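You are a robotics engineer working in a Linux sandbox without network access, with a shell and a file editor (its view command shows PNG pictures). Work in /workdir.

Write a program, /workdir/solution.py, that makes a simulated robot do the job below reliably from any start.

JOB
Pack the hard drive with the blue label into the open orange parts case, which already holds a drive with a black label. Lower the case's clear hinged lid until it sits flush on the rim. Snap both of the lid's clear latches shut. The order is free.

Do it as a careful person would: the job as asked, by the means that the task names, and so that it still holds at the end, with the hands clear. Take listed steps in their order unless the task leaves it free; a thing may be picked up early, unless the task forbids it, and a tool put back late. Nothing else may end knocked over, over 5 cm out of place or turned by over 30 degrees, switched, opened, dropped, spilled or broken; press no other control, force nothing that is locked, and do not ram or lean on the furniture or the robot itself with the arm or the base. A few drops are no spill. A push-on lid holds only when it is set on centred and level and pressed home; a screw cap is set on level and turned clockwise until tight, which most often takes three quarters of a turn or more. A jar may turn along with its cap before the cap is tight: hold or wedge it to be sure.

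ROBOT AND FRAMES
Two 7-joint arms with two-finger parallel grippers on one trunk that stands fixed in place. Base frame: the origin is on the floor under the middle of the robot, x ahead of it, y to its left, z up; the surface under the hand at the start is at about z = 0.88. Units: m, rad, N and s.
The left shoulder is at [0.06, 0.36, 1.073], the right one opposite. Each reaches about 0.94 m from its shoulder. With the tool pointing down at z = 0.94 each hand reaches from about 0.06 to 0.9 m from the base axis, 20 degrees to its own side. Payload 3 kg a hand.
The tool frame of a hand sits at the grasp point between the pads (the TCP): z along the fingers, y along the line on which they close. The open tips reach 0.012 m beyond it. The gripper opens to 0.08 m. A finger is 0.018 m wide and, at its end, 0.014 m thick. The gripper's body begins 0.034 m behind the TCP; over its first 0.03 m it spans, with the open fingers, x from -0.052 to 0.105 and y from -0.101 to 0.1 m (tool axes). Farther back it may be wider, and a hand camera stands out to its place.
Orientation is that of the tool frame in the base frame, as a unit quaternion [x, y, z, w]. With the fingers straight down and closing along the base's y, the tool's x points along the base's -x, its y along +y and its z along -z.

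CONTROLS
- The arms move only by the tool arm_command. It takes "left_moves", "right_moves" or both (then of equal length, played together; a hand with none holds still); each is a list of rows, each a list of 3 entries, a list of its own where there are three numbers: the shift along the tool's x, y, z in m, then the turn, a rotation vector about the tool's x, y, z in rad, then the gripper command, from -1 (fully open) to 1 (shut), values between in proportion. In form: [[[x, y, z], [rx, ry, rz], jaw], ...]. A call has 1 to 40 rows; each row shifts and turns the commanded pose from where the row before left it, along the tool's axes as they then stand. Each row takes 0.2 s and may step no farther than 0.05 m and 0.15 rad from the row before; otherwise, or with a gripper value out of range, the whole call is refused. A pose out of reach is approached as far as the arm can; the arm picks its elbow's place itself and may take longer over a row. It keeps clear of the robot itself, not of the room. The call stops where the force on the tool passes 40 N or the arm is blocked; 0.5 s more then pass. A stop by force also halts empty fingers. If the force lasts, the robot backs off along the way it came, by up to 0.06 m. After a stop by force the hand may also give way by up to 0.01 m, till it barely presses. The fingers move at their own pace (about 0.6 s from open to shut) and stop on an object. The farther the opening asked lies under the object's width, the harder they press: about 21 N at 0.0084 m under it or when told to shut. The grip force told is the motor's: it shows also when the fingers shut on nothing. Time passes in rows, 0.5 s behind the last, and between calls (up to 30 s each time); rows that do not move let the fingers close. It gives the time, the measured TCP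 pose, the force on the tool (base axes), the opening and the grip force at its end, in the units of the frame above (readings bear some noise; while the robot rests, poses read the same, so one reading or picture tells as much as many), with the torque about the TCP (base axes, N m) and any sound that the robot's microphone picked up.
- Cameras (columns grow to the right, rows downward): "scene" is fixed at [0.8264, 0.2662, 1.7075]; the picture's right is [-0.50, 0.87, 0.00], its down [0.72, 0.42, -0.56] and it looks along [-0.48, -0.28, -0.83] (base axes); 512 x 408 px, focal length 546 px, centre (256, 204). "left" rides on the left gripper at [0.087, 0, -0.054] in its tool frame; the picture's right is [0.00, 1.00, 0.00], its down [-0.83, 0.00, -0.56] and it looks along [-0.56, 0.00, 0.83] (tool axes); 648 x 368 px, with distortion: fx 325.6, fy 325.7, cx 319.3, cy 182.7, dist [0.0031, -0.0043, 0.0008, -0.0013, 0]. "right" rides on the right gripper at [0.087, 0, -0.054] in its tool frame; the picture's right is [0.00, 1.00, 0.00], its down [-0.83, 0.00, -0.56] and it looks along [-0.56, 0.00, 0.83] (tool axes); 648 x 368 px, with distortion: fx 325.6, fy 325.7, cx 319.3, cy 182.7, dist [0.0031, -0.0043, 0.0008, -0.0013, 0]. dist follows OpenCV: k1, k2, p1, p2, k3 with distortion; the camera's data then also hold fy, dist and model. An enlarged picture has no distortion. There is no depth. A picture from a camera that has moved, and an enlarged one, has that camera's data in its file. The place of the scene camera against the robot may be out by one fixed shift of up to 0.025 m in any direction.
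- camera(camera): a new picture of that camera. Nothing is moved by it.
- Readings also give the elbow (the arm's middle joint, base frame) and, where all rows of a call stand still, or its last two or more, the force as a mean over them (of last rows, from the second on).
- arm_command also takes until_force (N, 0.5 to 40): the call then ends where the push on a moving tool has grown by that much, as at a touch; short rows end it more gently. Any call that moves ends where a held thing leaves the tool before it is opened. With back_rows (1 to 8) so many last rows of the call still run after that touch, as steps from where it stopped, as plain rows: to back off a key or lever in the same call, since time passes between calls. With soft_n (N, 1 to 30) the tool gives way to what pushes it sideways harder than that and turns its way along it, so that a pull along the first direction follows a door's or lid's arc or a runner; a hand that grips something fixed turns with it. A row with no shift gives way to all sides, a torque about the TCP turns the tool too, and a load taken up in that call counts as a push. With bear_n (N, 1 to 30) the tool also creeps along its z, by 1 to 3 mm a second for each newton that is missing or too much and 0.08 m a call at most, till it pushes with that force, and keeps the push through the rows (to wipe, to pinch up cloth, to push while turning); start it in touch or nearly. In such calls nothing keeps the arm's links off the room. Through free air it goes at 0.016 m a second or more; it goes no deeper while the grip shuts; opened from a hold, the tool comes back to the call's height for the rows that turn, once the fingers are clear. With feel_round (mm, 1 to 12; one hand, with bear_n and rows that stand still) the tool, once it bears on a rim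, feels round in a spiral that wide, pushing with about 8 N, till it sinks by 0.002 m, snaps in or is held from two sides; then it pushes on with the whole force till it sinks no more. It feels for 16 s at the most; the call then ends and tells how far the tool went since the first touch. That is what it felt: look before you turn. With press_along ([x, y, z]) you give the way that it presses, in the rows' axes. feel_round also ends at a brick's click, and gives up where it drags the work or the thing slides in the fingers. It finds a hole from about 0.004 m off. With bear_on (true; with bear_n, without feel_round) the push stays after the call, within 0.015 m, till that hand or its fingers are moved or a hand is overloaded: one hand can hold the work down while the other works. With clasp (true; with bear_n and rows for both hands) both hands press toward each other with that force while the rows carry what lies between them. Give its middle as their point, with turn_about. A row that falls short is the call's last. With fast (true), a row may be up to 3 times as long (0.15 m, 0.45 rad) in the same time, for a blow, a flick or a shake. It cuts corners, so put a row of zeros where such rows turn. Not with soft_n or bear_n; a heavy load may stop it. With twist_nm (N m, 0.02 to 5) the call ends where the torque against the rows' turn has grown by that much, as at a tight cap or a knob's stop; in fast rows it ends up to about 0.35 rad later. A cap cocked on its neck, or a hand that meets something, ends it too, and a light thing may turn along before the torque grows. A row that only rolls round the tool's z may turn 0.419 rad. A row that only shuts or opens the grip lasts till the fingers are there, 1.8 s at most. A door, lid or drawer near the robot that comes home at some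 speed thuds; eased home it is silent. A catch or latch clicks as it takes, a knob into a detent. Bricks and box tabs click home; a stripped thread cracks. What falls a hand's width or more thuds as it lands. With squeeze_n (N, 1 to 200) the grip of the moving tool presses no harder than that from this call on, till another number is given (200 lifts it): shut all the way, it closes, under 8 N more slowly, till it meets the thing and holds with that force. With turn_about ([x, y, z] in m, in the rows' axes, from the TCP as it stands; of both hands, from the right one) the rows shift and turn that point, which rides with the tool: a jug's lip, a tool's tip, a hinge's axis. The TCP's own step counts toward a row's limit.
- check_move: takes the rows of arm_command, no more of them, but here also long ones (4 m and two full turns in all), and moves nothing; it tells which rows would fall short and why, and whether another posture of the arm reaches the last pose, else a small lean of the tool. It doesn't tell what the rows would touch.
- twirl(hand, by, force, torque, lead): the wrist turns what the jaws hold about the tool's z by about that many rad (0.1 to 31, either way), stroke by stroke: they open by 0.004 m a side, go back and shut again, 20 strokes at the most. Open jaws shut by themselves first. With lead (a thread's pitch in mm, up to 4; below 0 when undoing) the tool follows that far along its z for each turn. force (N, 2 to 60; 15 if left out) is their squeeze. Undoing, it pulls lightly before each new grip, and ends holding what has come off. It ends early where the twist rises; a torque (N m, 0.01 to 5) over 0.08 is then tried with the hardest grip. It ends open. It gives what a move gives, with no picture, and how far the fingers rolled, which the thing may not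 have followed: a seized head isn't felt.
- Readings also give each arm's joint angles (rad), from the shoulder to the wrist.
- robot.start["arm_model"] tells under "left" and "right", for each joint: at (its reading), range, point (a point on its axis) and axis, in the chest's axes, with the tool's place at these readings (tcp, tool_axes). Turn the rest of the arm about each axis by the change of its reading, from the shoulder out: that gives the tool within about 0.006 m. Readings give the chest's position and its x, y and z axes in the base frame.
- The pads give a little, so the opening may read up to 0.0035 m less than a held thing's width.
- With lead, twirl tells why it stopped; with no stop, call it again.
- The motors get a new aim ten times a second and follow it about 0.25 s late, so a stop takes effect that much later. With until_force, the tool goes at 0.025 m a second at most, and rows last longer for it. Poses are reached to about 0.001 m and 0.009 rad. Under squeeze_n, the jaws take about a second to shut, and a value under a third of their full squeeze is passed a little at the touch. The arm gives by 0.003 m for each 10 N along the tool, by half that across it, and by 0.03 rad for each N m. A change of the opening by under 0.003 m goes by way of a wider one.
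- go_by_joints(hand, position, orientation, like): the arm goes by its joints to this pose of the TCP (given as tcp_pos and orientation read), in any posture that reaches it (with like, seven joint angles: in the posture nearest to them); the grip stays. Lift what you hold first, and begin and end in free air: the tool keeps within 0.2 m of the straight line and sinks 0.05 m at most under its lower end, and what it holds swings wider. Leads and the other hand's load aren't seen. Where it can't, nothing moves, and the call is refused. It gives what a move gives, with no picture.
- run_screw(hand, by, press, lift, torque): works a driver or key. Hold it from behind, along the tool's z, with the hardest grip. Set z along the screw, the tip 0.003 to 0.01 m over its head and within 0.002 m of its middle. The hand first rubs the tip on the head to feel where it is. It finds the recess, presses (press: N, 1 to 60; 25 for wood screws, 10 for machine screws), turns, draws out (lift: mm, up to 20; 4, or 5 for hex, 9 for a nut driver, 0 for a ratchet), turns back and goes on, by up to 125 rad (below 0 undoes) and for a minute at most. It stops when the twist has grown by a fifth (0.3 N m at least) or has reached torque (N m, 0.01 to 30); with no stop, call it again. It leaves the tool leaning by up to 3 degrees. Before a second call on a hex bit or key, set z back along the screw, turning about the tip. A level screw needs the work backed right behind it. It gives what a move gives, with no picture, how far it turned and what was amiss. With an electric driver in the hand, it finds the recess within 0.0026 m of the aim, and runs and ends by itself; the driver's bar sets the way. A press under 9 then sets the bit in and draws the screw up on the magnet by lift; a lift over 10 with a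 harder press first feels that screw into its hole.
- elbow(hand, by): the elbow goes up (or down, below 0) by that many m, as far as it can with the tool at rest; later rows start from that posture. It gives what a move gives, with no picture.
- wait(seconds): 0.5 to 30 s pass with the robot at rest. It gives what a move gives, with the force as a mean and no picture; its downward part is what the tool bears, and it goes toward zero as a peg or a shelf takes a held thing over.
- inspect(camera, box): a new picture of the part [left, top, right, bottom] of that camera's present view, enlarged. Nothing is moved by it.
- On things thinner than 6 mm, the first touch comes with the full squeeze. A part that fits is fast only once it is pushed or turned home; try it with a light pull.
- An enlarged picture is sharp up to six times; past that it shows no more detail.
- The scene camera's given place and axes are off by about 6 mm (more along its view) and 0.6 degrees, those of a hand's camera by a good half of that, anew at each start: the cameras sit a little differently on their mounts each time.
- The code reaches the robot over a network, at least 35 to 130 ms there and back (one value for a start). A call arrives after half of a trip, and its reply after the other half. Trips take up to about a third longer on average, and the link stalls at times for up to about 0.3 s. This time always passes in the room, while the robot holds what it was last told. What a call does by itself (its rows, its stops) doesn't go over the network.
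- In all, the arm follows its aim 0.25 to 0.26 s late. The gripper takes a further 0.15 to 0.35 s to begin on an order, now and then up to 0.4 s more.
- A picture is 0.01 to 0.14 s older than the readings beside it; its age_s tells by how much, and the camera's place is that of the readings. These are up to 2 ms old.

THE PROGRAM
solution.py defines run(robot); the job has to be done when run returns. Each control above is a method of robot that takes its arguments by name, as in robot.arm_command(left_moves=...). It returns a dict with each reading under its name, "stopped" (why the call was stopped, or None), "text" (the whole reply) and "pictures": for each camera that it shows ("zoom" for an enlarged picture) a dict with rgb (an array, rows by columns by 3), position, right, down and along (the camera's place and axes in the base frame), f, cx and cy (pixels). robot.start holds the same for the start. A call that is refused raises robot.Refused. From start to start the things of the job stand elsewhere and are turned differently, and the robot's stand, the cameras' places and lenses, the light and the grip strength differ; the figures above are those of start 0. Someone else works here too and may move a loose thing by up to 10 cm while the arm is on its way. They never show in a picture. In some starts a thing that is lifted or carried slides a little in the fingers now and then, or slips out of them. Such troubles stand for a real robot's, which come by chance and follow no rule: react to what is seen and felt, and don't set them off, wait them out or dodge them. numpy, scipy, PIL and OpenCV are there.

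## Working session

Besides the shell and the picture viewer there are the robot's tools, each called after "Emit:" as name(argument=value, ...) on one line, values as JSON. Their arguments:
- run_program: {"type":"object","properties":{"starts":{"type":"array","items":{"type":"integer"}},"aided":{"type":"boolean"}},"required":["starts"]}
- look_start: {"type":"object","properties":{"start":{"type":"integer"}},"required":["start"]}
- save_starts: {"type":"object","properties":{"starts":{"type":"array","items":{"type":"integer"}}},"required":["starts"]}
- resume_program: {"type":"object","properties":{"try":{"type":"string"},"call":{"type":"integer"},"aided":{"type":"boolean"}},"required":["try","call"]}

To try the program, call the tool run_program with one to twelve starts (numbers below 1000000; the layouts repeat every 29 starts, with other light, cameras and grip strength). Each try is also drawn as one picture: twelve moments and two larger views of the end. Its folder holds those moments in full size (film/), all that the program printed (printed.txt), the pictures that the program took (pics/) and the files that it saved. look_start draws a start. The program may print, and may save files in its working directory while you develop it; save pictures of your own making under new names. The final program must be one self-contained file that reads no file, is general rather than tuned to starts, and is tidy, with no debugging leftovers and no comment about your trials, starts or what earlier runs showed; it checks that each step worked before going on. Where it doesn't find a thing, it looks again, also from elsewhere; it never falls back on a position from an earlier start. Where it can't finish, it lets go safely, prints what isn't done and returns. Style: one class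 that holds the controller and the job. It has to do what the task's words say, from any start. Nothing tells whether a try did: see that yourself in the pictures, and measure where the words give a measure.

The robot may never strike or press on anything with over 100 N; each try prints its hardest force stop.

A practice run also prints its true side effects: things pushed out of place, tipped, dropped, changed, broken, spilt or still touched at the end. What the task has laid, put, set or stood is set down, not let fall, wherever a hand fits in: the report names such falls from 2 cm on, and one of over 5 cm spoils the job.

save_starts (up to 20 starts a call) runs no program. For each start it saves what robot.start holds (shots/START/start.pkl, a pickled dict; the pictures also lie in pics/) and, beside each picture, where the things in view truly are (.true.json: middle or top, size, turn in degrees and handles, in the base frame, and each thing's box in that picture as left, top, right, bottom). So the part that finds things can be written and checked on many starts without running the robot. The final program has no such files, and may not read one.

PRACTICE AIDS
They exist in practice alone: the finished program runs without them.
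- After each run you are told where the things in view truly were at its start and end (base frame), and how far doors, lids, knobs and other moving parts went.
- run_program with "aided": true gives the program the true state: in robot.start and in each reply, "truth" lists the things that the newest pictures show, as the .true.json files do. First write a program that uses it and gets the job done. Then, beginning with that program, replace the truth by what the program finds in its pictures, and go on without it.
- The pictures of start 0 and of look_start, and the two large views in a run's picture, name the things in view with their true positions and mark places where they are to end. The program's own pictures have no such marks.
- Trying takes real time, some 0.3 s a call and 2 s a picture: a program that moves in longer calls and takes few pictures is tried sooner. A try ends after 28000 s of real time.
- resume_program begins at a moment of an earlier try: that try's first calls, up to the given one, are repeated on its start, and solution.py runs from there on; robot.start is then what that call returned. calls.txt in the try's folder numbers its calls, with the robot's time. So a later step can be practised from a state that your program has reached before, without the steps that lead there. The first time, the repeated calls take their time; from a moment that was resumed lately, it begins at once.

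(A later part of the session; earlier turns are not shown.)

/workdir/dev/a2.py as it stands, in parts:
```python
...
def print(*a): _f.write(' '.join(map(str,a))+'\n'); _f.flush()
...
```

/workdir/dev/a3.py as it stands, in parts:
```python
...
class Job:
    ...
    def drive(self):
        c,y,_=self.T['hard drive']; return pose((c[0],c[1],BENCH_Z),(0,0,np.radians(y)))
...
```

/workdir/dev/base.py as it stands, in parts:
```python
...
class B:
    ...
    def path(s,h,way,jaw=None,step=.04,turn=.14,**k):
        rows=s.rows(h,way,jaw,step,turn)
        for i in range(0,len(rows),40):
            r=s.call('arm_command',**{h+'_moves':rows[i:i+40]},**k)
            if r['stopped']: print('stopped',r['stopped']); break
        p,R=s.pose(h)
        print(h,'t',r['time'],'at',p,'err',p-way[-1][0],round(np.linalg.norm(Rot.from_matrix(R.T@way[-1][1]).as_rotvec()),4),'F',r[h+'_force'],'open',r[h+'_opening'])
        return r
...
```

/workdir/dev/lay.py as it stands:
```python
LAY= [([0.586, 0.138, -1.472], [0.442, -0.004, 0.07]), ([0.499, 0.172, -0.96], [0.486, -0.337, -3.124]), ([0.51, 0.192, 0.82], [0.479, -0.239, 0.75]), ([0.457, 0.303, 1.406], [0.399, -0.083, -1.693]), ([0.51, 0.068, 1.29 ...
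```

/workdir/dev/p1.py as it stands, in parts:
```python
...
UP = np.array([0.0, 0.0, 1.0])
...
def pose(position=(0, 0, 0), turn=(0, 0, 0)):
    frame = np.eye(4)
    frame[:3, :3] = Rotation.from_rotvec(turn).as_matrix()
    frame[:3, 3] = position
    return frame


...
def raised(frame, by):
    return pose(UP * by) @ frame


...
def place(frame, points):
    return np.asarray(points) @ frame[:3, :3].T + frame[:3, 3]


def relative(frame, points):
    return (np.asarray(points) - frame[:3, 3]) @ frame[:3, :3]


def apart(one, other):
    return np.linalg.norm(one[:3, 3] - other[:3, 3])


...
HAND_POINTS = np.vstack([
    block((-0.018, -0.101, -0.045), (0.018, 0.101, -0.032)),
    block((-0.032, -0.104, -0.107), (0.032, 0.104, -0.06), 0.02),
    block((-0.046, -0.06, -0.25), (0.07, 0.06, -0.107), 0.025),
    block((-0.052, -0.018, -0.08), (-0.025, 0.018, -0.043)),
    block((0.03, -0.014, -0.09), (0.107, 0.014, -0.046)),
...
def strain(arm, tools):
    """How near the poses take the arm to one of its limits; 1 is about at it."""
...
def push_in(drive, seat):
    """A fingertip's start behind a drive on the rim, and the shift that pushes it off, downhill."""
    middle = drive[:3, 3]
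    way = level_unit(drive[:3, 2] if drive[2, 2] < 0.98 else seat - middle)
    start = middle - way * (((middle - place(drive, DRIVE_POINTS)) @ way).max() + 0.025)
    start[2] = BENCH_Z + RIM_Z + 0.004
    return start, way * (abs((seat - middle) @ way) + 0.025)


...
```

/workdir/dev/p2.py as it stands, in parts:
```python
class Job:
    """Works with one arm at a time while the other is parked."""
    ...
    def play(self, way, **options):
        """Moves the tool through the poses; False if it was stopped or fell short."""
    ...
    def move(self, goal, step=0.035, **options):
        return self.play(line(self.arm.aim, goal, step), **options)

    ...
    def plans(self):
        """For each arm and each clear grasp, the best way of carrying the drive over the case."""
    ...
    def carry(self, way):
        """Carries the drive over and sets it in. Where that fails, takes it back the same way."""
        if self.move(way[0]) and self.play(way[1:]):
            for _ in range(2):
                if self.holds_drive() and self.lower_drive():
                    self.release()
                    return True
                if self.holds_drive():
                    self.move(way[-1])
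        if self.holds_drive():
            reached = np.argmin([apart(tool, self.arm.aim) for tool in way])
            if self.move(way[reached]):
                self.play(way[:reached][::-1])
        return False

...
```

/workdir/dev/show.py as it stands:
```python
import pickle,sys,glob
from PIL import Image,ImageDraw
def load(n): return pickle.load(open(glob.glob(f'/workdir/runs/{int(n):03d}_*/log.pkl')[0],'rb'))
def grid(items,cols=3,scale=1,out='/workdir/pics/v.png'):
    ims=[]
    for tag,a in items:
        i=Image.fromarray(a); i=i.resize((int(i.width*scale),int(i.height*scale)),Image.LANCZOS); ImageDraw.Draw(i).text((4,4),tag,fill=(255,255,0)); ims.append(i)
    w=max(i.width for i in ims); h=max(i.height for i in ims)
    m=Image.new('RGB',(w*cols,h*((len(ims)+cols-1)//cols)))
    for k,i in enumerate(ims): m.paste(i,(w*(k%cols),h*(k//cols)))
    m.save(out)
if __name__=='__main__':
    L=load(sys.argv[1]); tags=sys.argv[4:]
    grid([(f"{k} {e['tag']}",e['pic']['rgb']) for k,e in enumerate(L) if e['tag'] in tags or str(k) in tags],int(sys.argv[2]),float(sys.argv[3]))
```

Emit:
run_program(starts=[34,40,43,51,53,55,56])

```text
start 34: the program ran to its end; ended at 160 s after 118 calls; force stops 0; side effects: none; picture: runs/029_start34/film.png
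truly, at the start (base frame, m): hard drive middle [0.455, -0.247, 0.885], turned 61.0 degrees; orange parts case top [0.494, 0.162, 0.883], turned 66.0 degrees; parts case lid middle [0.438, 0.187, 0.988], turned to 92.0 degrees (shut 0.0, open 92.0); left case latch middle [0.412, 0.133, 1.064], turned to 80.0 degrees (shut 0.0, open 80.0); right case latch middle [0.462, 0.244, 1.064], turned to 80.0 degrees (shut 0.0, open 80.0); lithium cell middle [0.685, -0.13, 0.889], turned -90.0 degrees; parts case middle [0.496, 0.161, 0.903], turned 66.0 degrees; lithium cell middle [0.719, -0.13, 0.889], turned -90.0 degrees; hard drive middle [0.479, 0.129, 0.889], turned 66.0 degrees; lithium cell middle [0.753, -0.13, 0.889], turned -90.0 degrees; flex offcut middle [0.689, 0.08, 0.888], turned 44.0 degrees; test button middle [0.801, -0.066, 0.909], slid to -0.0 (shut 0.0, open 0.003); erase button middle [0.811, 0.126, 0.977], slid to -0.0 (shut 0.0, open 0.003); router board middle [0.71, -0.26, 0.887], turned -90.0 degrees; steel bracket middle [0.745, 0.089, 0.884], turned 111.0 degrees; precision screwdriver middle [0.53, 0.571, 0.891], turned -93.0 degrees
truly, at the end (base frame, m): parts case lid middle [0.492, 0.163, 0.932], turned to -0.0 degrees (shut 0.0, open 92.0); left case latch middle [0.526, 0.083, 0.917], turned to 0.1 degrees (shut 0.0, open 80.0); right case latch middle [0.574, 0.195, 0.917], turned to 0.1 degrees (shut 0.0, open 80.0); parts case middle [0.494, 0.162, 0.903], turned 67.0 degrees; flex offcut middle [0.689, 0.08, 0.888], turned 44.0 degrees; board fragment middle [0.7, 0.3, 0.884], turned -90.0 degrees; erase button middle [0.811, 0.126, 0.977], slid to -0.0 (shut 0.0, open 0.003); disk eraser switch middle [0.807, 0.256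, 0.974], turned to -22.0 degrees (shut -22.0, open 22.0); steel bracket middle [0.745, 0.089, 0.884], turned 111.0 degrees; monitor socket middle [0.77, 0.335, 0.886], turned -23.0 degrees; disk eraser drawer middle [0.861, 0.19, 0.909], slid to 0.0 (shut 0.0, open 0.125); lithium cell middle [0.685, -0.13, 0.889], turned -90.0 degrees
truly, parts that move: parts case lid turns from 0 (shut) to 92 (open) degrees: 92 at the start, -0 to 92 on the way, -0 at the end; left case latch turns from 0 (shut) to 80 (open) degrees: 80 at the start, 0.1 to 80 on the way, 0.1 at the end; right case latch turns from 0 (shut) to 80 (open) degrees: 80 at the start, 0.1 to 80 on the way, 0.1 at the end; test button slides from 0 (shut) to 3 (open) mm: -0 at the start, -0 to -0 on the way, -0 at the end; erase button slides from 0 (shut) to 3 (open) mm: -0 at the start, -0 to -0 on the way, -0 at the end; laptop lid turns from 0 (shut) to 120 (open) degrees: -0 at the start, -0 to -0 on the way, -0 at the end; disk eraser switch turns from -22 (shut) to 22 (open) degrees: -22 at the start, -22 to -22 on the way, -22 at the end; preheater dial turns from 0 (shut) to 120 (open) degrees: 0 at the start, 0 to 0 on the way, 0 at the end
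The drive is packed, the lid is flush and both latches are shut.

start 40: the program ran to its end; ended at 133 s after 108 calls; force stops 0; side effects: none; picture: runs/029_start40/film.png
truly, at the start (base frame, m): hard drive middle [0.556, -0.213, 0.885], turned 3.0 degrees; orange parts case top [0.541, 0.109, 0.883], turned 2.0 degrees; parts case lid middle [0.539, 0.17, 0.988], turned to 92.0 degrees (shut 0.0, open 92.0); left case latch middle [0.479, 0.17, 1.064], turned to 80.0 degrees (shut 0.0, open 80.0); right case latch middle [0.601, 0.173, 1.064], turned to 80.0 degrees (shut 0.0, open 80.0); precision screwdriver middle [0.48, 0.471, 0.891], turned -93.0 degrees; precision screwdriver middle [0.481, 0.497, 0.891], turned -93.0 degrees; screwdriver tray middle [0.482, 0.509, 0.9], turned -93.0 degrees; plastic offcut middle [0.577, 0.551, 0.922], turned -145.0 degrees; precision screwdriver middle [0.483, 0.523, 0.891], turned -93.0 degrees; board fragment middle [0.617, 0.507, 0.896], turned 131.0 degrees; choke coil middle [0.65, 0.501, 0.886], turned -180.0 degrees; capacitor middle [0.643, 0.513, 0.885], turned 83.0 degrees; erase button middle [0.761, 0.026, 0.977], slid to -0.0 (shut 0.0, open 0.003); tuner can middle [0.635, 0.534, 0.888], turned -86.0 degrees; plastic gear middle [0.667, 0.505, 0.892], turned -91.0 degrees
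truly, at the end (base frame, m): parts case lid middle [0.541, 0.111, 0.932], turned to -0.0 degrees (shut 0.0, open 92.0); left case latch middle [0.483, 0.048, 0.917], turned to 0.1 degrees (shut 0.0, open 80.0); right case latch middle [0.604, 0.05, 0.917], turned to 0.1 degrees (shut 0.0, open 80.0); parts case middle [0.541, 0.109, 0.903], turned 1.0 degrees; hard drive middle [0.505, 0.111, 0.889], turned 1.0 degrees; antenna lead middle [0.393, 0.614, 0.87]; disk eraser switch middle [0.757, 0.156, 0.974], turned to -22.0 degrees (shut -22.0, open 22.0); erase button middle [0.761, 0.026, 0.977], slid to -0.0 (shut 0.0, open 0.003); antenna lead middle [0.413, 0.608, 0.868]; board fragment middle [0.65, 0.2, 0.884], turned -90.0 degrees; flex offcut middle [0.639, -0.02, 0.888], turned 44.0 degrees; screwdriver tray middle [0.482, 0.509, 0.9], turned -93.0 degrees; steel bracket middle [0.695, -0.011, 0.884], turned 111.0 degrees; laptop lid middle [0.382, 0.793, 0.912], turned to -0.0 degrees (shut 0.0, open 120.0); laptop middle [0.384, 0.793, 0.894], turned -86.0 degrees; monitor socket middle [0.72, 0.235, 0.886], turned -23.0 degrees
truly, parts that move: parts case lid turns from 0 (shut) to 92 (open) degrees: 92 at the start, -0 to 92 on the way, -0 at the end; left case latch turns from 0 (shut) to 80 (open) degrees: 80 at the start, 0.1 to 80 on the way, 0.1 at the end; right case latch turns from 0 (shut) to 80 (open) degrees: 80 at the start, 0.1 to 80 on the way, 0.1 at the end; erase button slides from 0 (shut) to 3 (open) mm: -0 at the start, -0 to -0 on the way, -0 at the end; laptop lid turns from 0 (shut) to 120 (open) degrees: -0 at the start, -0 to -0 on the way, -0 at the end; disk eraser switch turns from -22 (shut) to 22 (open) degrees: -22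 at the start, -22 to -22 on the way, -22 at the end; test button slides from 0 (shut) to 3 (open) mm: -0 at the start, -0 to -0 on the way, -0 at the end; cell tester spring contact slides from 0 (shut) to 11 (open) mm: -0 at the start, -0 to -0 on the way, -0 at the end
The drive is packed, the lid is flush and both latches are shut.

start 43: the program ran to its end; ended at 215 s after 159 calls; force stops 0; side effects: none; picture: runs/029_start43/film.png
truly, at the start (base frame, m): hard drive middle [0.431, -0.066, 0.885], turned -12.0 degrees; orange parts case top [0.427, 0.162, 0.883], turned 54.0 degrees; parts case lid middle [0.377, 0.198, 0.988], turned to 92.0 degrees (shut 0.0, open 92.0); left case latch middle [0.341, 0.151, 1.064], turned to 80.0 degrees (shut 0.0, open 80.0); right case latch middle [0.413, 0.249, 1.064], turned to 80.0 degrees (shut 0.0, open 80.0); erase button middle [0.711, 0.126, 0.977], slid to -0.0 (shut 0.0, open 0.003); test button middle [0.701, -0.066, 0.909], slid to -0.0 (shut 0.0, open 0.003); lithium cell middle [0.585, -0.13, 0.889], turned -90.0 degrees; cell tester spring contact middle [0.78, 0.013, 0.944], slid to -0.0 (shut 0.0, open 0.011); flex offcut middle [0.589, 0.08, 0.888], turned 44.0 degrees; lithium cell middle [0.619, -0.13, 0.889], turned -90.0 degrees; lithium cell middle [0.653, -0.13, 0.889], turned -90.0 degrees; steel bracket middle [0.645, 0.089, 0.884], turned 111.0 degrees; cell tester middle [0.77, -0.02, 0.912], turned -90.0 degrees; disk eraser switch middle [0.707, 0.256, 0.974], turned to -22.0 degrees (shut -22.0, open 22.0); hard drive middle [0.406, 0.133, 0.889], turned 54.0 degrees
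truly, at the end (base frame, m): parts case lid middle [0.408, 0.184, 0.932], turned to -0.0 degrees (shut 0.0, open 92.0); left case latch middle [0.425, 0.099, 0.917], turned to -0.0 degrees (shut 0.0, open 80.0); right case latch middle [0.495, 0.199, 0.917], turned to 0.1 degrees (shut 0.0, open 80.0); parts case middle [0.41, 0.182, 0.903], turned 55.0 degrees; flex offcut middle [0.589, 0.08, 0.888], turned 44.0 degrees; board fragment middle [0.6, 0.3, 0.884], turned -90.0 degrees; disk eraser switch middle [0.707, 0.256, 0.974], turned to -22.0 degrees (shut -22.0, open 22.0); erase button middle [0.711, 0.126, 0.977], slid to -0.0 (shut 0.0, open 0.003); steel bracket middle [0.645, 0.089, 0.884], turned 111.0 degrees; monitor socket middle [0.67, 0.335, 0.886], turned -23.0 degrees; disk eraser drawer middle [0.761, 0.19, 0.909], slid to 0.0 (shut 0.0, open 0.125); usb socket middle [0.585, -0.49, 0.884], turned -140.0 degrees; flex offcut middle [0.583, -0.404, 0.887], turned 153.0 degrees; lithium cell middle [0.585, -0.13, 0.889], turned -90.0 degrees
truly, parts that move: parts case lid turns from 0 (shut) to 92 (open) degrees: 92 at the start, -0 to 92 on the way, -0 at the end; left case latch turns from 0 (shut) to 80 (open) degrees: 80 at the start, -0 to 80 on the way, -0 at the end; right case latch turns from 0 (shut) to 80 (open) degrees: 80 at the start, 0.1 to 80 on the way, 0.1 at the end; erase button slides from 0 (shut) to 3 (open) mm: -0 at the start, -0 to -0 on the way, -0 at the end; test button slides from 0 (shut) to 3 (open) mm: -0 at the start, -0 to -0 on the way, -0 at the end; cell tester spring contact slides from 0 (shut) to 11 (open) mm: -0 at the start, -0 to -0 on the way, -0 at the end; disk eraser switch turns from -22 (shut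) to 22 (open) degrees: -22 at the start, -22 to -22 on the way, -22 at the end; laptop lid turns from 0 (shut) to 120 (open) degrees: -0 at the start, -0 to -0 on the way, -0 at the end
The drive is packed, the lid is flush and both latches are shut.

start 51: the program ran to its end; ended at 180 s after 144 calls; force stops 0; side effects: hard drive was let fall 2 cm into its place; picture: runs/029_start51/film.png
truly, at the start (base frame, m): hard drive middle [0.499, -0.07, 0.885], turned -80.0 degrees; orange parts case top [0.501, 0.085, 0.883], turned 5.0 degrees; parts case lid middle [0.495, 0.146, 0.988], turned to 92.0 degrees (shut 0.0, open 92.0); left case latch middle [0.435, 0.142, 1.064], turned to 80.0 degrees (shut 0.0, open 80.0); right case latch middle [0.557, 0.153, 1.064], turned to 80.0 degrees (shut 0.0, open 80.0); test button middle [0.701, -0.166, 0.909], slid to -0.0 (shut 0.0, open 0.003); lithium cell middle [0.619, -0.23, 0.889], turned -90.0 degrees; cell tester spring contact middle [0.78, -0.087, 0.944], slid to -0.0 (shut 0.0, open 0.011); lithium cell middle [0.653, -0.23, 0.889], turned -90.0 degrees; lithium cell middle [0.585, -0.23, 0.889], turned -90.0 degrees; erase button middle [0.711, 0.026, 0.977], slid to -0.0 (shut 0.0, open 0.003); cell tester middle [0.77, -0.12, 0.912], turned -90.0 degrees; precision screwdriver middle [0.43, 0.471, 0.891], turned -93.0 degrees; fume extractor switch middle [0.94, -0.273, 1.06], turned to -22.0 degrees (shut -22.0, open 22.0); preheater dial middle [0.694, -0.376, 0.91], turned to 0.0 degrees (shut 0.0, open 120.0); precision screwdriver middle [0.431, 0.497, 0.891], turned -93.0 degrees
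truly, at the end (base frame, m): hard drive middle [0.472, 0.089, 0.898], turned -85.0 degrees; orange parts case top [0.501, 0.091, 0.883], turned 5.0 degrees; parts case lid middle [0.501, 0.091, 0.932], turned to -0.0 degrees (shut 0.0, open 92.0); left case latch middle [0.446, 0.024, 0.917], turned to -0.0 degrees (shut 0.0, open 80.0); right case latch middle [0.568, 0.035, 0.917], turned to 0.1 degrees (shut 0.0, open 80.0); parts case middle [0.501, 0.089, 0.903], turned 5.0 degrees; hard drive middle [0.465, 0.088, 0.889], turned 5.0 degrees; disk eraser switch middle [0.707, 0.156, 0.974], turned to -22.0 degrees (shut -22.0, open 22.0); erase button middle [0.711, 0.026, 0.977], slid to -0.0 (shut 0.0, open 0.003); screwdriver tray middle [0.432, 0.509, 0.9], turned -93.0 degrees; flex offcut middle [0.589, -0.02, 0.888], turned 44.0 degrees; board fragment middle [0.6, 0.2, 0.884], turned -90.0 degrees; precision screwdriver middle [0.433, 0.523, 0.891], turned -93.0 degrees; precision screwdriver middle [0.431, 0.497, 0.891], turned -93.0 degrees; laptop lid middle [0.331, 0.793, 0.912], turned to -0.0 degrees (shut 0.0, open 120.0); steel bracket middle [0.645, -0.011, 0.884], turned 111.0 degrees
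truly, parts that move: parts case lid turns from 0 (shut) to 92 (open) degrees: 92 at the start, -0 to 92 on the way, -0 at the end; left case latch turns from 0 (shut) to 80 (open) degrees: 80 at the start, -0 to 80 on the way, -0 at the end; right case latch turns from 0 (shut) to 80 (open) degrees: 80 at the start, 0.1 to 80 on the way, 0.1 at the end; test button slides from 0 (shut) to 3 (open) mm: -0 at the start, -0 to -0 on the way, -0 at the end; cell tester spring contact slides from 0 (shut) to 11 (open) mm: -0 at the start, -0 to -0 on the way, -0 at the end; erase button slides from 0 (shut) to 3 (open) mm: -0 at the start, -0 to -0 on the way, -0 at the end; fume extractor switch turns from -22 (shut) to 22 (open) degrees: -22 at the start, -22 to -22 on the way, -22 at the end; preheater dial turns from 0 (shut) to 120 (open) degrees: 0 at the start, 0 to 0 on the way, 0 at the end
The drive is packed, the lid is flush and both latches are shut.

start 53: the program ran to its end; ended at 43 s after 38 calls; force stops 0; side effects: none; picture: runs/029_start53/film.png
truly, at the start (base frame, m): hard drive middle [0.46, -0.122, 0.885], turned -82.0 degrees; orange parts case top [0.474, 0.075, 0.883], turned -96.0 degrees; parts case lid middle [0.535, 0.068, 0.988], turned to 92.0 degrees (shut 0.0, open 92.0); left case latch middle [0.543, 0.128, 1.064], turned to 80.0 degrees (shut 0.0, open 80.0); right case latch middle [0.53, 0.007, 1.064], turned to 80.0 degrees (shut 0.0, open 80.0); disk eraser switch middle [0.707, 0.206, 0.974], turned to -22.0 degrees (shut -22.0, open 22.0); lithium cell middle [0.585, -0.18, 0.889], turned -90.0 degrees; lithium cell middle [0.619, -0.18, 0.889], turned -90.0 degrees; lithium cell middle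 [0.653, -0.18, 0.889], turned -90.0 degrees; test button middle [0.701, -0.116, 0.909], slid to -0.0 (shut 0.0, open 0.003); erase button middle [0.711, 0.076, 0.977], slid to -0.0 (shut 0.0, open 0.003); flex offcut middle [0.589, 0.03, 0.888], turned 44.0 degrees; router board middle [0.61, -0.31, 0.887], turned -90.0 degrees; cell tester spring contact middle [0.78, -0.037, 0.944], slid to -0.0 (shut 0.0, open 0.011); monitor socket middle [0.67, 0.285, 0.886], turned -23.0 degrees; board fragment middle [0.6, 0.25, 0.884], turned -90.0 degrees
truly, at the end (base frame, m): hard drive middle [0.458, -0.123, 0.885], turned -82.0 degrees; orange parts case top [0.474, 0.075, 0.883], turned -96.0 degrees; parts case lid middle [0.535, 0.068, 0.988], turned to 92.0 degrees (shut 0.0, open 92.0); left case latch middle [0.543, 0.128, 1.064], turned to 80.0 degrees (shut 0.0, open 80.0); right case latch middle [0.53, 0.007, 1.064], turned to 80.0 degrees (shut 0.0, open 80.0); lithium cell middle [0.585, -0.18, 0.889], turned -90.0 degrees; lithium cell middle [0.619, -0.18, 0.889], turned -90.0 degrees; parts case middle [0.472, 0.075, 0.903], turned -96.0 degrees; lithium cell middle [0.653, -0.18, 0.889], turned -90.0 degrees; flex offcut middle [0.589, 0.03, 0.888], turned 44.0 degrees; test button middle [0.701, -0.116, 0.909], slid to -0.0 (shut 0.0, open 0.003); hard drive middle [0.478, 0.111, 0.889], turned -96.0 degrees; router board middle [0.61, -0.31, 0.887], turned -90.0 degrees; steel bracket middle [0.645, 0.039, 0.884], turned 111.0 degrees; erase button middle [0.711, 0.076, 0.977], slid to -0.0 (shut 0.0, open 0.003); preheater dial middle [0.694, -0.326, 0.91], turned to 0.0 degrees (shut 0.0, open 120.0)
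truly, parts that move: parts case lid turns from 0 (shut) to 92 (open) degrees: 92 at the start, 92 to 92 on the way, 92 at the end; left case latch turns from 0 (shut) to 80 (open) degrees: 80 at the start, 80 to 80 on the way, 80 at the end; right case latch turns from 0 (shut) to 80 (open) degrees: 80 at the start, 80 to 80 on the way, 80 at the end; disk eraser switch turns from -22 (shut) to 22 (open) degrees: -22 at the start, -22 to -22 on the way, -22 at the end; test button slides from 0 (shut) to 3 (open) mm: -0 at the start, -0 to -0 on the way, -0 at the end; erase button slides from 0 (shut) to 3 (open) mm: -0 at the start, -0 to -0 on the way, -0 at the end; cell tester spring contact slides from 0 (shut) to 11 (open) mm: -0 at the start, -0 to -0 on the way, -0 at the end; disk eraser drawer slides from 0 (shut) to 125 (open) mm: 0 at the start, 0 to 0 on the way, 0 at the end
Not done: pack the drive, lower the lid, snap the latches (row 15 steps farther than a row can; nothing moved).

start 55: the program ran to its end; ended at 188 s after 144 calls; force stops 0; side effects: none; picture: runs/029_start55/film.png
truly, at the start (base frame, m): hard drive middle [0.531, -0.015, 0.885], turned 104.0 degrees; orange parts case top [0.479, 0.236, 0.883], turned 60.0 degrees; parts case lid middle [0.426, 0.267, 0.988], turned to 92.0 degrees (shut 0.0, open 92.0); left case latch middle [0.394, 0.216, 1.064], turned to 80.0 degrees (shut 0.0, open 80.0); right case latch middle [0.456, 0.321, 1.064], turned to 80.0 degrees (shut 0.0, open 80.0); hard drive middle [0.461, 0.205, 0.889], turned 60.0 degrees; flex offcut middle [0.689, -0.02, 0.888], turned 44.0 degrees; screwdriver tray middle [0.532, 0.509, 0.9], turned -93.0 degrees; precision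 screwdriver middle [0.53, 0.471, 0.891], turned -93.0 degrees; parts case middle [0.481, 0.235, 0.903], turned 60.0 degrees; precision screwdriver middle [0.531, 0.497, 0.891], turned -93.0 degrees; precision screwdriver middle [0.533, 0.523, 0.891], turned -93.0 degrees; erase button middle [0.811, 0.026, 0.977], slid to -0.0 (shut 0.0, open 0.003); plastic offcut middle [0.627, 0.551, 0.922], turned -145.0 degrees; steel bracket middle [0.745, -0.011, 0.884], turned 111.0 degrees; disk eraser switch middle [0.807, 0.156, 0.974], turned to -22.0 degrees (shut -22.0, open 22.0)
truly, at the end (base frame, m): parts case lid middle [0.478, 0.237, 0.932], turned to -0.0 degrees (shut 0.0, open 92.0); left case latch middle [0.5, 0.153, 0.917], turned to 0.0 degrees (shut 0.0, open 80.0); right case latch middle [0.563, 0.258, 0.917], turned to -0.0 degrees (shut 0.0, open 80.0); parts case middle [0.48, 0.236, 0.903], turned 59.0 degrees; board fragment middle [0.7, 0.2, 0.884], turned -90.0 degrees; flex offcut middle [0.689, -0.02, 0.888], turned 44.0 degrees
truly, parts that move: parts case lid turns from 0 (shut) to 92 (open) degrees: 92 at the start, -0 to 92 on the way, -0 at the end; left case latch turns from 0 (shut) to 80 (open) degrees: 80 at the start, 0 to 80 on the way, 0 at the end; right case latch turns from 0 (shut) to 80 (open) degrees: 80 at the start, -0 to 80 on the way, -0 at the end; erase button slides from 0 (shut) to 3 (open) mm: -0 at the start, -0 to -0 on the way, -0 at the end; disk eraser switch turns from -22 (shut) to 22 (open) degrees: -22 at the start, -22 to -22 on the way, -22 at the end; laptop lid turns from 0 (shut) to 120 (open) degrees: -0 at the start, -0 to -0 on the way, -0 at the end; disk eraser drawer slides from 0 (shut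) to 125 (open) mm: 0 at the start, 0 to 0 on the way, 0 at the end
The drive is packed, the lid is flush and both latches are shut.

start 56: the program ran to its end; ended at 222 s after 180 calls; force stops 0; side effects: hard drive was let fall 4 cm into its place; picture: runs/029_start56/film.png
truly, at the start (base frame, m): hard drive middle [0.392, -0.3, 0.885], turned 126.0 degrees; orange parts case top [0.439, -0.019, 0.883], turned 25.0 degrees; parts case lid middle [0.413, 0.037, 0.988], turned to 92.0 degrees (shut 0.0, open 92.0); left case latch middle [0.358, 0.013, 1.064], turned to 80.0 degrees (shut 0.0, open 80.0); right case latch middle [0.469, 0.064, 1.064], turned to 80.0 degrees (shut 0.0, open 80.0); disk eraser switch middle [0.707, 0.156, 0.974], turned to -22.0 degrees (shut -22.0, open 22.0); erase button middle [0.711, 0.026, 0.977], slid to -0.0 (shut 0.0, open 0.003); board fragment middle [0.6, 0.2, 0.884], turned -90.0 degrees; lithium cell middle [0.585, -0.23, 0.889], turned -90.0 degrees; router board middle [0.61, -0.36, 0.887], turned -90.0 degrees; lithium cell middle [0.619, -0.23, 0.889], turned -90.0 degrees; monitor socket middle [0.67, 0.235, 0.886], turned -23.0 degrees; preheater dial middle [0.694, -0.376, 0.91], turned to 0.0 degrees (shut 0.0, open 120.0); lithium cell middle [0.653, -0.23, 0.889], turned -90.0 degrees; choke coil middle [0.6, -0.435, 0.883], turned 86.0 degrees; test button middle [0.701, -0.166, 0.909], slid to -0.0 (shut 0.0, open 0.003)
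truly, at the end (base frame, m): parts case lid middle [0.424, -0.036, 0.932], turned to -0.0 degrees (shut 0.0, open 92.0); left case latch middle [0.389, -0.115, 0.917], turned to 0.1 degrees (shut 0.0, open 80.0); right case latch middle [0.503, -0.073, 0.917], turned to 0.1 degrees (shut 0.0, open 80.0); parts case middle [0.425, -0.038, 0.903], turned 20.0 degrees; screwdriver tray middle [0.432, 0.509, 0.9], turned -93.0 degrees; flex offcut middle [0.589, -0.02, 0.888], turned 44.0 degrees; precision screwdriver middle [0.433, 0.523, 0.891], turned -93.0 degrees; precision screwdriver middle [0.431, 0.497, 0.891], turned -93.0 degrees; precision screwdriver middle [0.43, 0.471, 0.891], turned -93.0 degrees; plastic offcut middle [0.527, 0.551, 0.922], turned -145.0 degrees; erase button middle [0.711, 0.026, 0.977], slid to -0.0 (shut 0.0, open 0.003); steel bracket middle [0.645, -0.011, 0.884], turned 111.0 degrees; lithium cell middle [0.585, -0.23, 0.889], turned -90.0 degrees; lithium cell middle [0.619, -0.23, 0.889], turned -90.0 degrees; test button middle [0.701, -0.166, 0.909], slid to -0.0 (shut 0.0, open 0.003); board fragment middle [0.567, 0.507, 0.896], turned 131.0 degrees
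truly, parts that move: parts case lid turns from 0 (shut) to 92 (open) degrees: 92 at the start, -0 to 92 on the way, -0 at the end; left case latch turns from 0 (shut) to 80 (open) degrees: 80 at the start, 0.1 to 80 on the way, 0.1 at the end; right case latch turns from 0 (shut) to 80 (open) degrees: 80 at the start, 0.1 to 80 on the way, 0.1 at the end; disk eraser switch turns from -22 (shut) to 22 (open) degrees: -22 at the start, -22 to -22 on the way, -22 at the end; erase button slides from 0 (shut) to 3 (open) mm: -0 at the start, -0 to -0 on the way, -0 at the end; preheater dial turns from 0 (shut) to 120 (open) degrees: 0 at the start, 0 to 0 on the way, 0 at the end; test button slides from 0 (shut) to 3 (open) mm: -0 at the start, -0 to -0 on the way, -0 at the end; cell tester spring contact slides from 0 (shut) to 11 (open) mm: -0 at the start, -0 to -0 on the way, -0 at the end
The drive is packed, the lid is flush and both latches are shut.
```

```bash
cd /workdir && tail -n +8 runs/029_start53/log.txt | sed -E 's/q \[[^]]*\]//' | cut -c1-160; tail -8 runs/029_start53/calls.txt; for s in 43 56 51 55; do echo == $s; grep -E "DROP|slide|< find_drive|< close_in|< follow_case|< lower_drive|X " runs/029_start$s/log.txt | grep -v click | sed -E 's/q \[[^]]*\]//' | cut -c1-130; done
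```

```text
  < measure_case True  case [0.473 0.076 0.0001 -96 t0]
< find_case None  case [0.473 0.076 0.0001 -96 t0]
> choose_plan t=21.0 r
< choose_plan plan right yaw 1.72 cost 1.16 strain 0.29 top 0.220 n 30 
> close_in 1.7173 t=21.0 r
  fit blue [1. 1.] [0.459 -0.121 -0.0002 -82 t0]
  fit blue [1. 1. 1.] [0.459 -0.121 -0.0002 -82 t0]
  > touch [0.459 -0.121 0.0138 -82 t12] 0.0020 t=29.0 r
  < touch 0.0000 
  fit blue [1. 1. 1. 1.] [0.459 -0.121 -0.0002 -82 t0]
< close_in True  drive [0.459 -0.121 -0.0002 -82 t0]
> grasp t=31.7 r
< grasp True 
> touch [0.457 -0.122 0.0140 -82 t12] 0.0050 t=34.5 r
< touch 0.0002 
END 42.7 cpu 1.2 pics 9
30 34.5 s arm_command
31 36.4 s arm_command
32 38.0 s arm_command
33 39.1 s arm_command
34 40.9 s arm_command
35 41.0 s check_move
36 41.9 s arm_command
37 42.7 s arm_command
== 43
< close_in True  drive [0.430 -0.067 -0.0005 -12 t0]
DROP at [-0.057 -0.041  0.055]
< follow_case True  case [0.427 0.160 0.0008 54 t0]
< find_drive None  drive [0.418 0.094 0.0140 -30 t0]
> slide [0.423 0.012 0.929] [-0.004  0.076  0.   ] t=73.1 r
< slide None 
< follow_case True  case [0.426 0.164 0.0006 53 t0]
< find_drive None  drive [0.416 0.144 0.0254 -23 t21]
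> slide [0.478 0.097 0.929] [-0.023  0.017  0.   ] t=106.0 l
< slide None 
< follow_case True  case [0.419 0.174 0.0004 54 t0]
< find_drive None  drive [0.406 0.152 0.0252 -26 t21]
> slide [0.469 0.107 0.929] [-0.023  0.016  0.   ] t=129.7 l
< slide None 
< follow_case True  case [0.412 0.181 0.0004 54 t0]
< find_drive None  drive [0.394 0.157 0.0134 -36 t0]
  < follow_case True  case [0.412 0.181 0.0004 55 t0]
== 56
< close_in True  drive [0.391 -0.302 -0.0007 126 t0]
DROP at [-0.101 -0.079  0.058]
< follow_case True  case [0.438 -0.020 0.0002 25 t0]
< find_drive None  drive [0.380 -0.145 0.0005 107 t0]
< close_in False  drive [0.381 -0.145 0.0008 106 t0]
< follow_case True  case [0.438 -0.020 0.0004 25 t0]
< find_drive None  drive [0.383 -0.148 0.0234 106 t30]
< close_in True  drive [0.382 -0.147 0.0249 106 t31]
  < lower_drive False  drive [0.382 -0.147 0.0249 106 t31]
  < lower_drive False  drive [0.382 -0.147 0.0249 106 t31]
  X arm_command 88.3 stopped in row 12 (right hand): the held thing left the tool; the commanded pose is now th  
< follow_case True  case [0.425 -0.040 0.0010 19 t0]
< find_drive None  drive [0.413 -0.137 0.0254 109 t32]
< close_in True  drive [0.413 -0.137 0.0269 109 t32]
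  X arm_command 142.2 stopped in row 32 (right hand): the held thing left the tool; the commanded pose is now th  
< follow_case True  case [0.425 -0.040 0.0013 19 t0]
< find_drive None  drive [0.403 -0.047 0.0134 -71 t0]
  < follow_case True  case [0.425 -0.040 0.0014 19 t0]
== 51
< close_in False  drive [0.500 -0.071 0.0004 -80 t0]
< follow_case True  case [0.501 0.084 0.0002 5 t0]
< find_drive None  drive [0.436 -0.061 -0.0001 -80 t0]
< close_in True  drive [0.436 -0.061 0.0008 -79 t0]
DROP at [-0.03  -0.031  0.058]
< follow_case True  case [0.501 0.084 0.0007 5 t0]
< find_drive None  drive [0.476 0.060 0.0322 -85 t24]
> slide [ 0.483 -0.01   0.929] [-0.005  0.046  0.   ] t=90.2 r
< slide None 
< follow_case True  case [0.501 0.088 0.0011 6 t0]
< find_drive None  drive [0.473 0.085 0.0134 -84 t0]
  < follow_case True  case [0.501 0.088 0.0014 6 t0]
== 55
< close_in True  drive [0.530 -0.016 -0.0012 104 t0]
X arm_command 67.6 stopped in row 13 (right hand): the held thing left the tool; the commanded pose is now th  
DROP at [-0.112 -0.088  0.055]
< follow_case True  case [0.478 0.234 -0.0001 60 t0]
< find_drive None  drive [0.511 0.039 -0.0001 116 t0]
< close_in True  drive [0.511 0.039 -0.0011 116 t0]
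  < lower_drive True  drive [0.511 0.039 -0.0011 116 t0]
< find_drive None  drive [0.468 0.218 0.0134 150 t0]
  < follow_case True  case [0.479 0.235 0.0003 60 t0]
```

```bash
cd /workdir && sed -n '24,75p' runs/029_start56/log.txt | sed -E 's/q \[[^]]*\]//' | cut -c1-140; python - <<'E'
import sys,pickle
sys.path.insert(0,'dev')
from show import grid
L=pickle.load(open('runs/029_start56/log.pkl','rb'))
ks=[k for k,e in enumerate(L) if 'lower_drive' in e['tag']]
print(ks)
it=[(f"56 {k} {L[k]['tag']}",L[k]['pic']['rgb']) for k in (ks[0]-5,ks[0]-1,*ks[:2])]
L=pickle.load(open('runs/029_start43/log.pkl','rb'))
it+=[(f"43 {k} {e['tag']}",e['pic']['rgb']) for k,e in enumerate(L) if e['tag']=='find_drive'][-4:]
grid(it,3,0.7)
E
cat > dev/t15.py <<'E'
import sys,pickle,time; sys.path.insert(0,'/workdir/dev')
exec(open('/workdir/dev/p1.py').read()+open('/workdir/dev/p2.py').read()); from lay import LAY
rng=np.random.default_rng(0); w=np.zeros(2)
for i,(c,d) in enumerate(LAY):
    R=SimpleNamespace(start=pickle.load(open(f'/workdir/shots/{i}/start.pkl','rb'))); j=Job(R)
    j.case=pose((*c[:2],.88),c[2]*UP); j.stack_x=-.02
    for k in range(3):
        j.drive=pose((*d[:2],.88),d[2]*UP)@(pose((*rng.uniform(-.06,.06,2),.02*(k==2)),rng.uniform(-1,1,3)*(.4*(k==2),.5*(k==2),1)) if k else np.eye(4))
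        for p in j.plans():
            for a,b in zip(p.way,p.way[1:]):
                s=np.linalg.inv(a)@b; w=np.maximum(w,(np.linalg.norm(s[:3,3]),Rotation.from_matrix(s[:3,:3]).magnitude()))
print(w)
E
python dev/t15.py
```

```text
< follow_case True  case [0.438 -0.020 0.0002 25 t0]
> find_drive t=50.0 r
< find_drive None  drive [0.380 -0.145 0.0005 107 t0]
> choose_plan t=52.0 r
< choose_plan plan right yaw 1.88 cost 0.98 strain 0.34 top 0.073 n 11 
> close_in 1.8754 t=52.0 r
  fit blue [1.   0.38] [0.381 -0.144 0.0023 106 t0]
  fit blue [0.93 0.61] [0.382 -0.148 0.0210 106 t17]
< close_in False  drive [0.381 -0.145 0.0008 106 t0]
> follow_case t=59.4 r
  fit orange [0.98] [0.438 -0.020 0.0004 25 t0]
< follow_case True  case [0.438 -0.020 0.0004 25 t0]
> find_drive t=61.3 r
< find_drive None  drive [0.383 -0.148 0.0234 106 t30]
> choose_plan t=64.9 r
< choose_plan plan right yaw 1.85 cost 0.98 strain 0.40 top 0.073 n 13 
> close_in 1.8491 t=64.9 r
  fit blue [1. 1.] [0.382 -0.147 0.0248 106 t31]
  fit blue [1. 1. 1.] [0.382 -0.147 0.0249 106 t31]
  > touch [0.384 -0.154 0.0369 -74 t43] 0.0020 t=73.6 r
  < touch -0.0033 
  fit blue [1. 1. 1. 1.] [0.382 -0.147 0.0249 106 t31]
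< close_in True  drive [0.382 -0.147 0.0249 106 t31]
> grasp t=76.3 r
< grasp True 
> carry list13 t=78.2 r
  > lower_drive t=82.0 r
    fit blue [0.] [0.420 -0.029 0.0614 115 t1]
    fit orange [0.41] [0.438 -0.020 0.0009 25 t0]
  < lower_drive False  drive [0.382 -0.147 0.0249 106 t31]
  > lower_drive t=83.1 r
    fit blue [0.] [0.420 -0.029 0.0613 115 t1]
    fit orange [0.42] [0.438 -0.020 0.0008 25 t0]
  < lower_drive False  drive [0.382 -0.147 0.0249 106 t31]
  X arm_command 88.3 stopped in row 12 (right hand): the held thing left the tool; the commanded pose is now th  
< carry False 
> follow_case t=95.9 r
  fit orange [0.54] [0.443 -0.034 0.0005 19 t0]
  > measure_case [0.438 -0.020 0.0004 25 t0] t=97.8 r
    fit orange [0.85 0.74 0.85 0.85] [0.425 -0.040 0.0007 19 t0]
    fit orange [0.85 0.74 0.85 0.85] [0.425 -0.040 0.0010 19 t0]
    fit orange [0.85 0.48 1.   0.85] [0.425 -0.040 0.0010 -161 t0]
  < measure_case True  case [0.425 -0.040 0.0010 19 t0]
< follow_case True  case [0.425 -0.040 0.0010 19 t0]
> find_drive t=113.9 r
< find_drive None  drive [0.413 -0.137 0.0254 109 t32]
> choose_plan t=119.7 r
< choose_plan plan right yaw 5.04 cost 1.08 strain 0.62 top 0.073 n 33 
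> close_in 5.0434 t=119.7 r
  fit blue [1. 1.] [0.413 -0.137 0.0275 109 t32]
  fit blue [1. 1. 1.] [0.413 -0.137 0.0273 109 t32]
  > touch [0.415 -0.144 0.0392 109 t20] 0.0020 t=129.3 r
[19, 20]
[0.03532725 0.13999929]
```

View /workdir/pics/v.png

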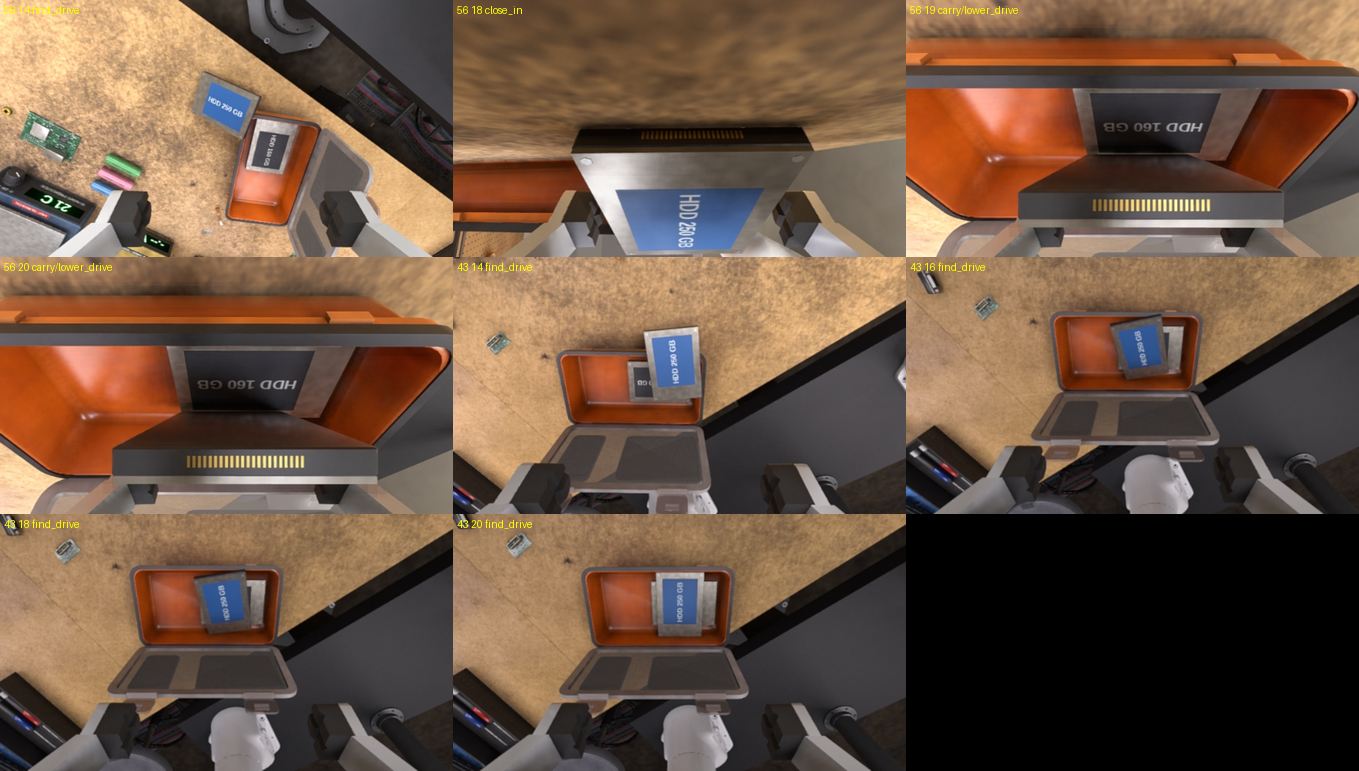

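```bash
cd /workdir && python - <<'E'
p=open('dev/p1.py').read()
p=p.replace("return start, way * (abs((seat - middle) @ way) + 0.025)","return start, way * (abs((seat - middle) @ way) + 0.02)")
open('dev/p1.py','w').write(p)
p=open('dev/p2.py').read()
p=p.replace('''            if self.move(way[reached]):
                self.play(way[:reached][::-1])
''','''            back = [raised(tool, 0.03) for tool in way[reached::-1]]  # it may hang lower by now
            if self.move(back[0]):
                self.play(back[1:])
''')
open('dev/p2.py','w').write(p)
E
cp dev/p1.py dev/p1_v29.py; cp dev/p2.py dev/p2_v29.py
cat > dev/t16.py <<'E'
import sys,pickle,time; sys.path.insert(0,'/workdir/dev')
exec(open('/workdir/dev/p1.py').read()+open('/workdir/dev/p2.py').read()); from lay import LAY
from multiprocessing import Pool
def one(i):
    c,d=LAY[i]
    R=SimpleNamespace(start=pickle.load(open(f'/workdir/shots/{i}/start.pkl','rb'))); j=Job(R)
    j.case=pose((*c[:2],.88),c[2]*UP); j.drive=pose((*d[:2],.88),d[2]*UP); j.stack_x=-.018
    j.arm=min(j.arms.values(),key=lambda a:max(apart(pose(a.shoulder),t) for t in(j.case,j.drive)))
    t=time.time(); P=sorted(j.plans(),key=lambda p:p.cost); p=P[0]
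    pts=np.vstack([place(t,HAND_POINTS) for t in p.way]); low=pts[pts[:,2]<.88+.14]
    top=max(t[2,3] for t in p.way)-.894
    return top,'%2d case %.2f %.2f %4.0f drive@%s %s top%.2f s%.2f n%d xmin%.2f hand xmax %.2f %.1fs'%(i,*c[:2],np.degrees(c[2]),relative(j.case,j.drive[:3,3])[:2].round(2),p.arm.name[0],top,strain(p.arm,p.way),len(p.way),min(t[0,3] for t in p.way),low[:,0].max(),time.time()-t)
with Pool(6) as pool: R=pool.map(one,range(29))
for top,s in R:
    if top>.08 or len(sys.argv)>1: print(s)
print(sum(t>.08 for t,_ in R),'high')
E
nproc; python dev/t16.py
```

```text
2
 6 case 0.48 0.04 -173 drive@[0.08 0.26] l top0.21 s0.66 n34 xmin0.43 hand xmax 0.60 1.4s
 7 case 0.40 0.17  130 drive@[-0.28  0.27] r top0.21 s0.52 n29 xmin0.37 hand xmax 0.52 2.0s
 8 case 0.53 0.14  136 drive@[-0.25  0.04] r top0.16 s0.98 n37 xmin0.54 hand xmax 0.74 1.9s
 9 case 0.47 -0.10 -169 drive@[0.02 0.29] r top0.21 s1.15 n27 xmin0.48 hand xmax 0.60 1.1s
12 case 0.48 0.17  126 drive@[-0.27  0.22] l top0.21 s0.15 n27 xmin0.46 hand xmax 0.61 1.9s
13 case 0.50 0.03  149 drive@[-0.24  0.36] r top0.21 s0.96 n31 xmin0.51 hand xmax 0.67 1.9s
18 case 0.52 0.30 -115 drive@[0.52 0.18] l top0.21 s0.98 n37 xmin0.46 hand xmax 0.60 2.2s
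19 case 0.49 0.03  127 drive@[-0.2   0.13] r top0.21 s0.50 n32 xmin0.49 hand xmax 0.63 1.8s
23 case 0.47 0.05 -101 drive@[0.25 0.08] r top0.21 s0.41 n27 xmin0.44 hand xmax 0.59 1.3s
24 case 0.47 0.07  -96 drive@[0.2  0.01] r top0.21 s0.28 n30 xmin0.46 hand xmax 0.57 0.9s
25 case 0.40 0.22  -91 drive@[0.33 0.09] r top0.21 s0.41 n24 xmin0.38 hand xmax 0.52 1.4s
28 case 0.46 0.25  -99 drive@[0.32 0.13] l top0.21 s0.42 n25 xmin0.42 hand xmax 0.61 1.4s
12 high
```

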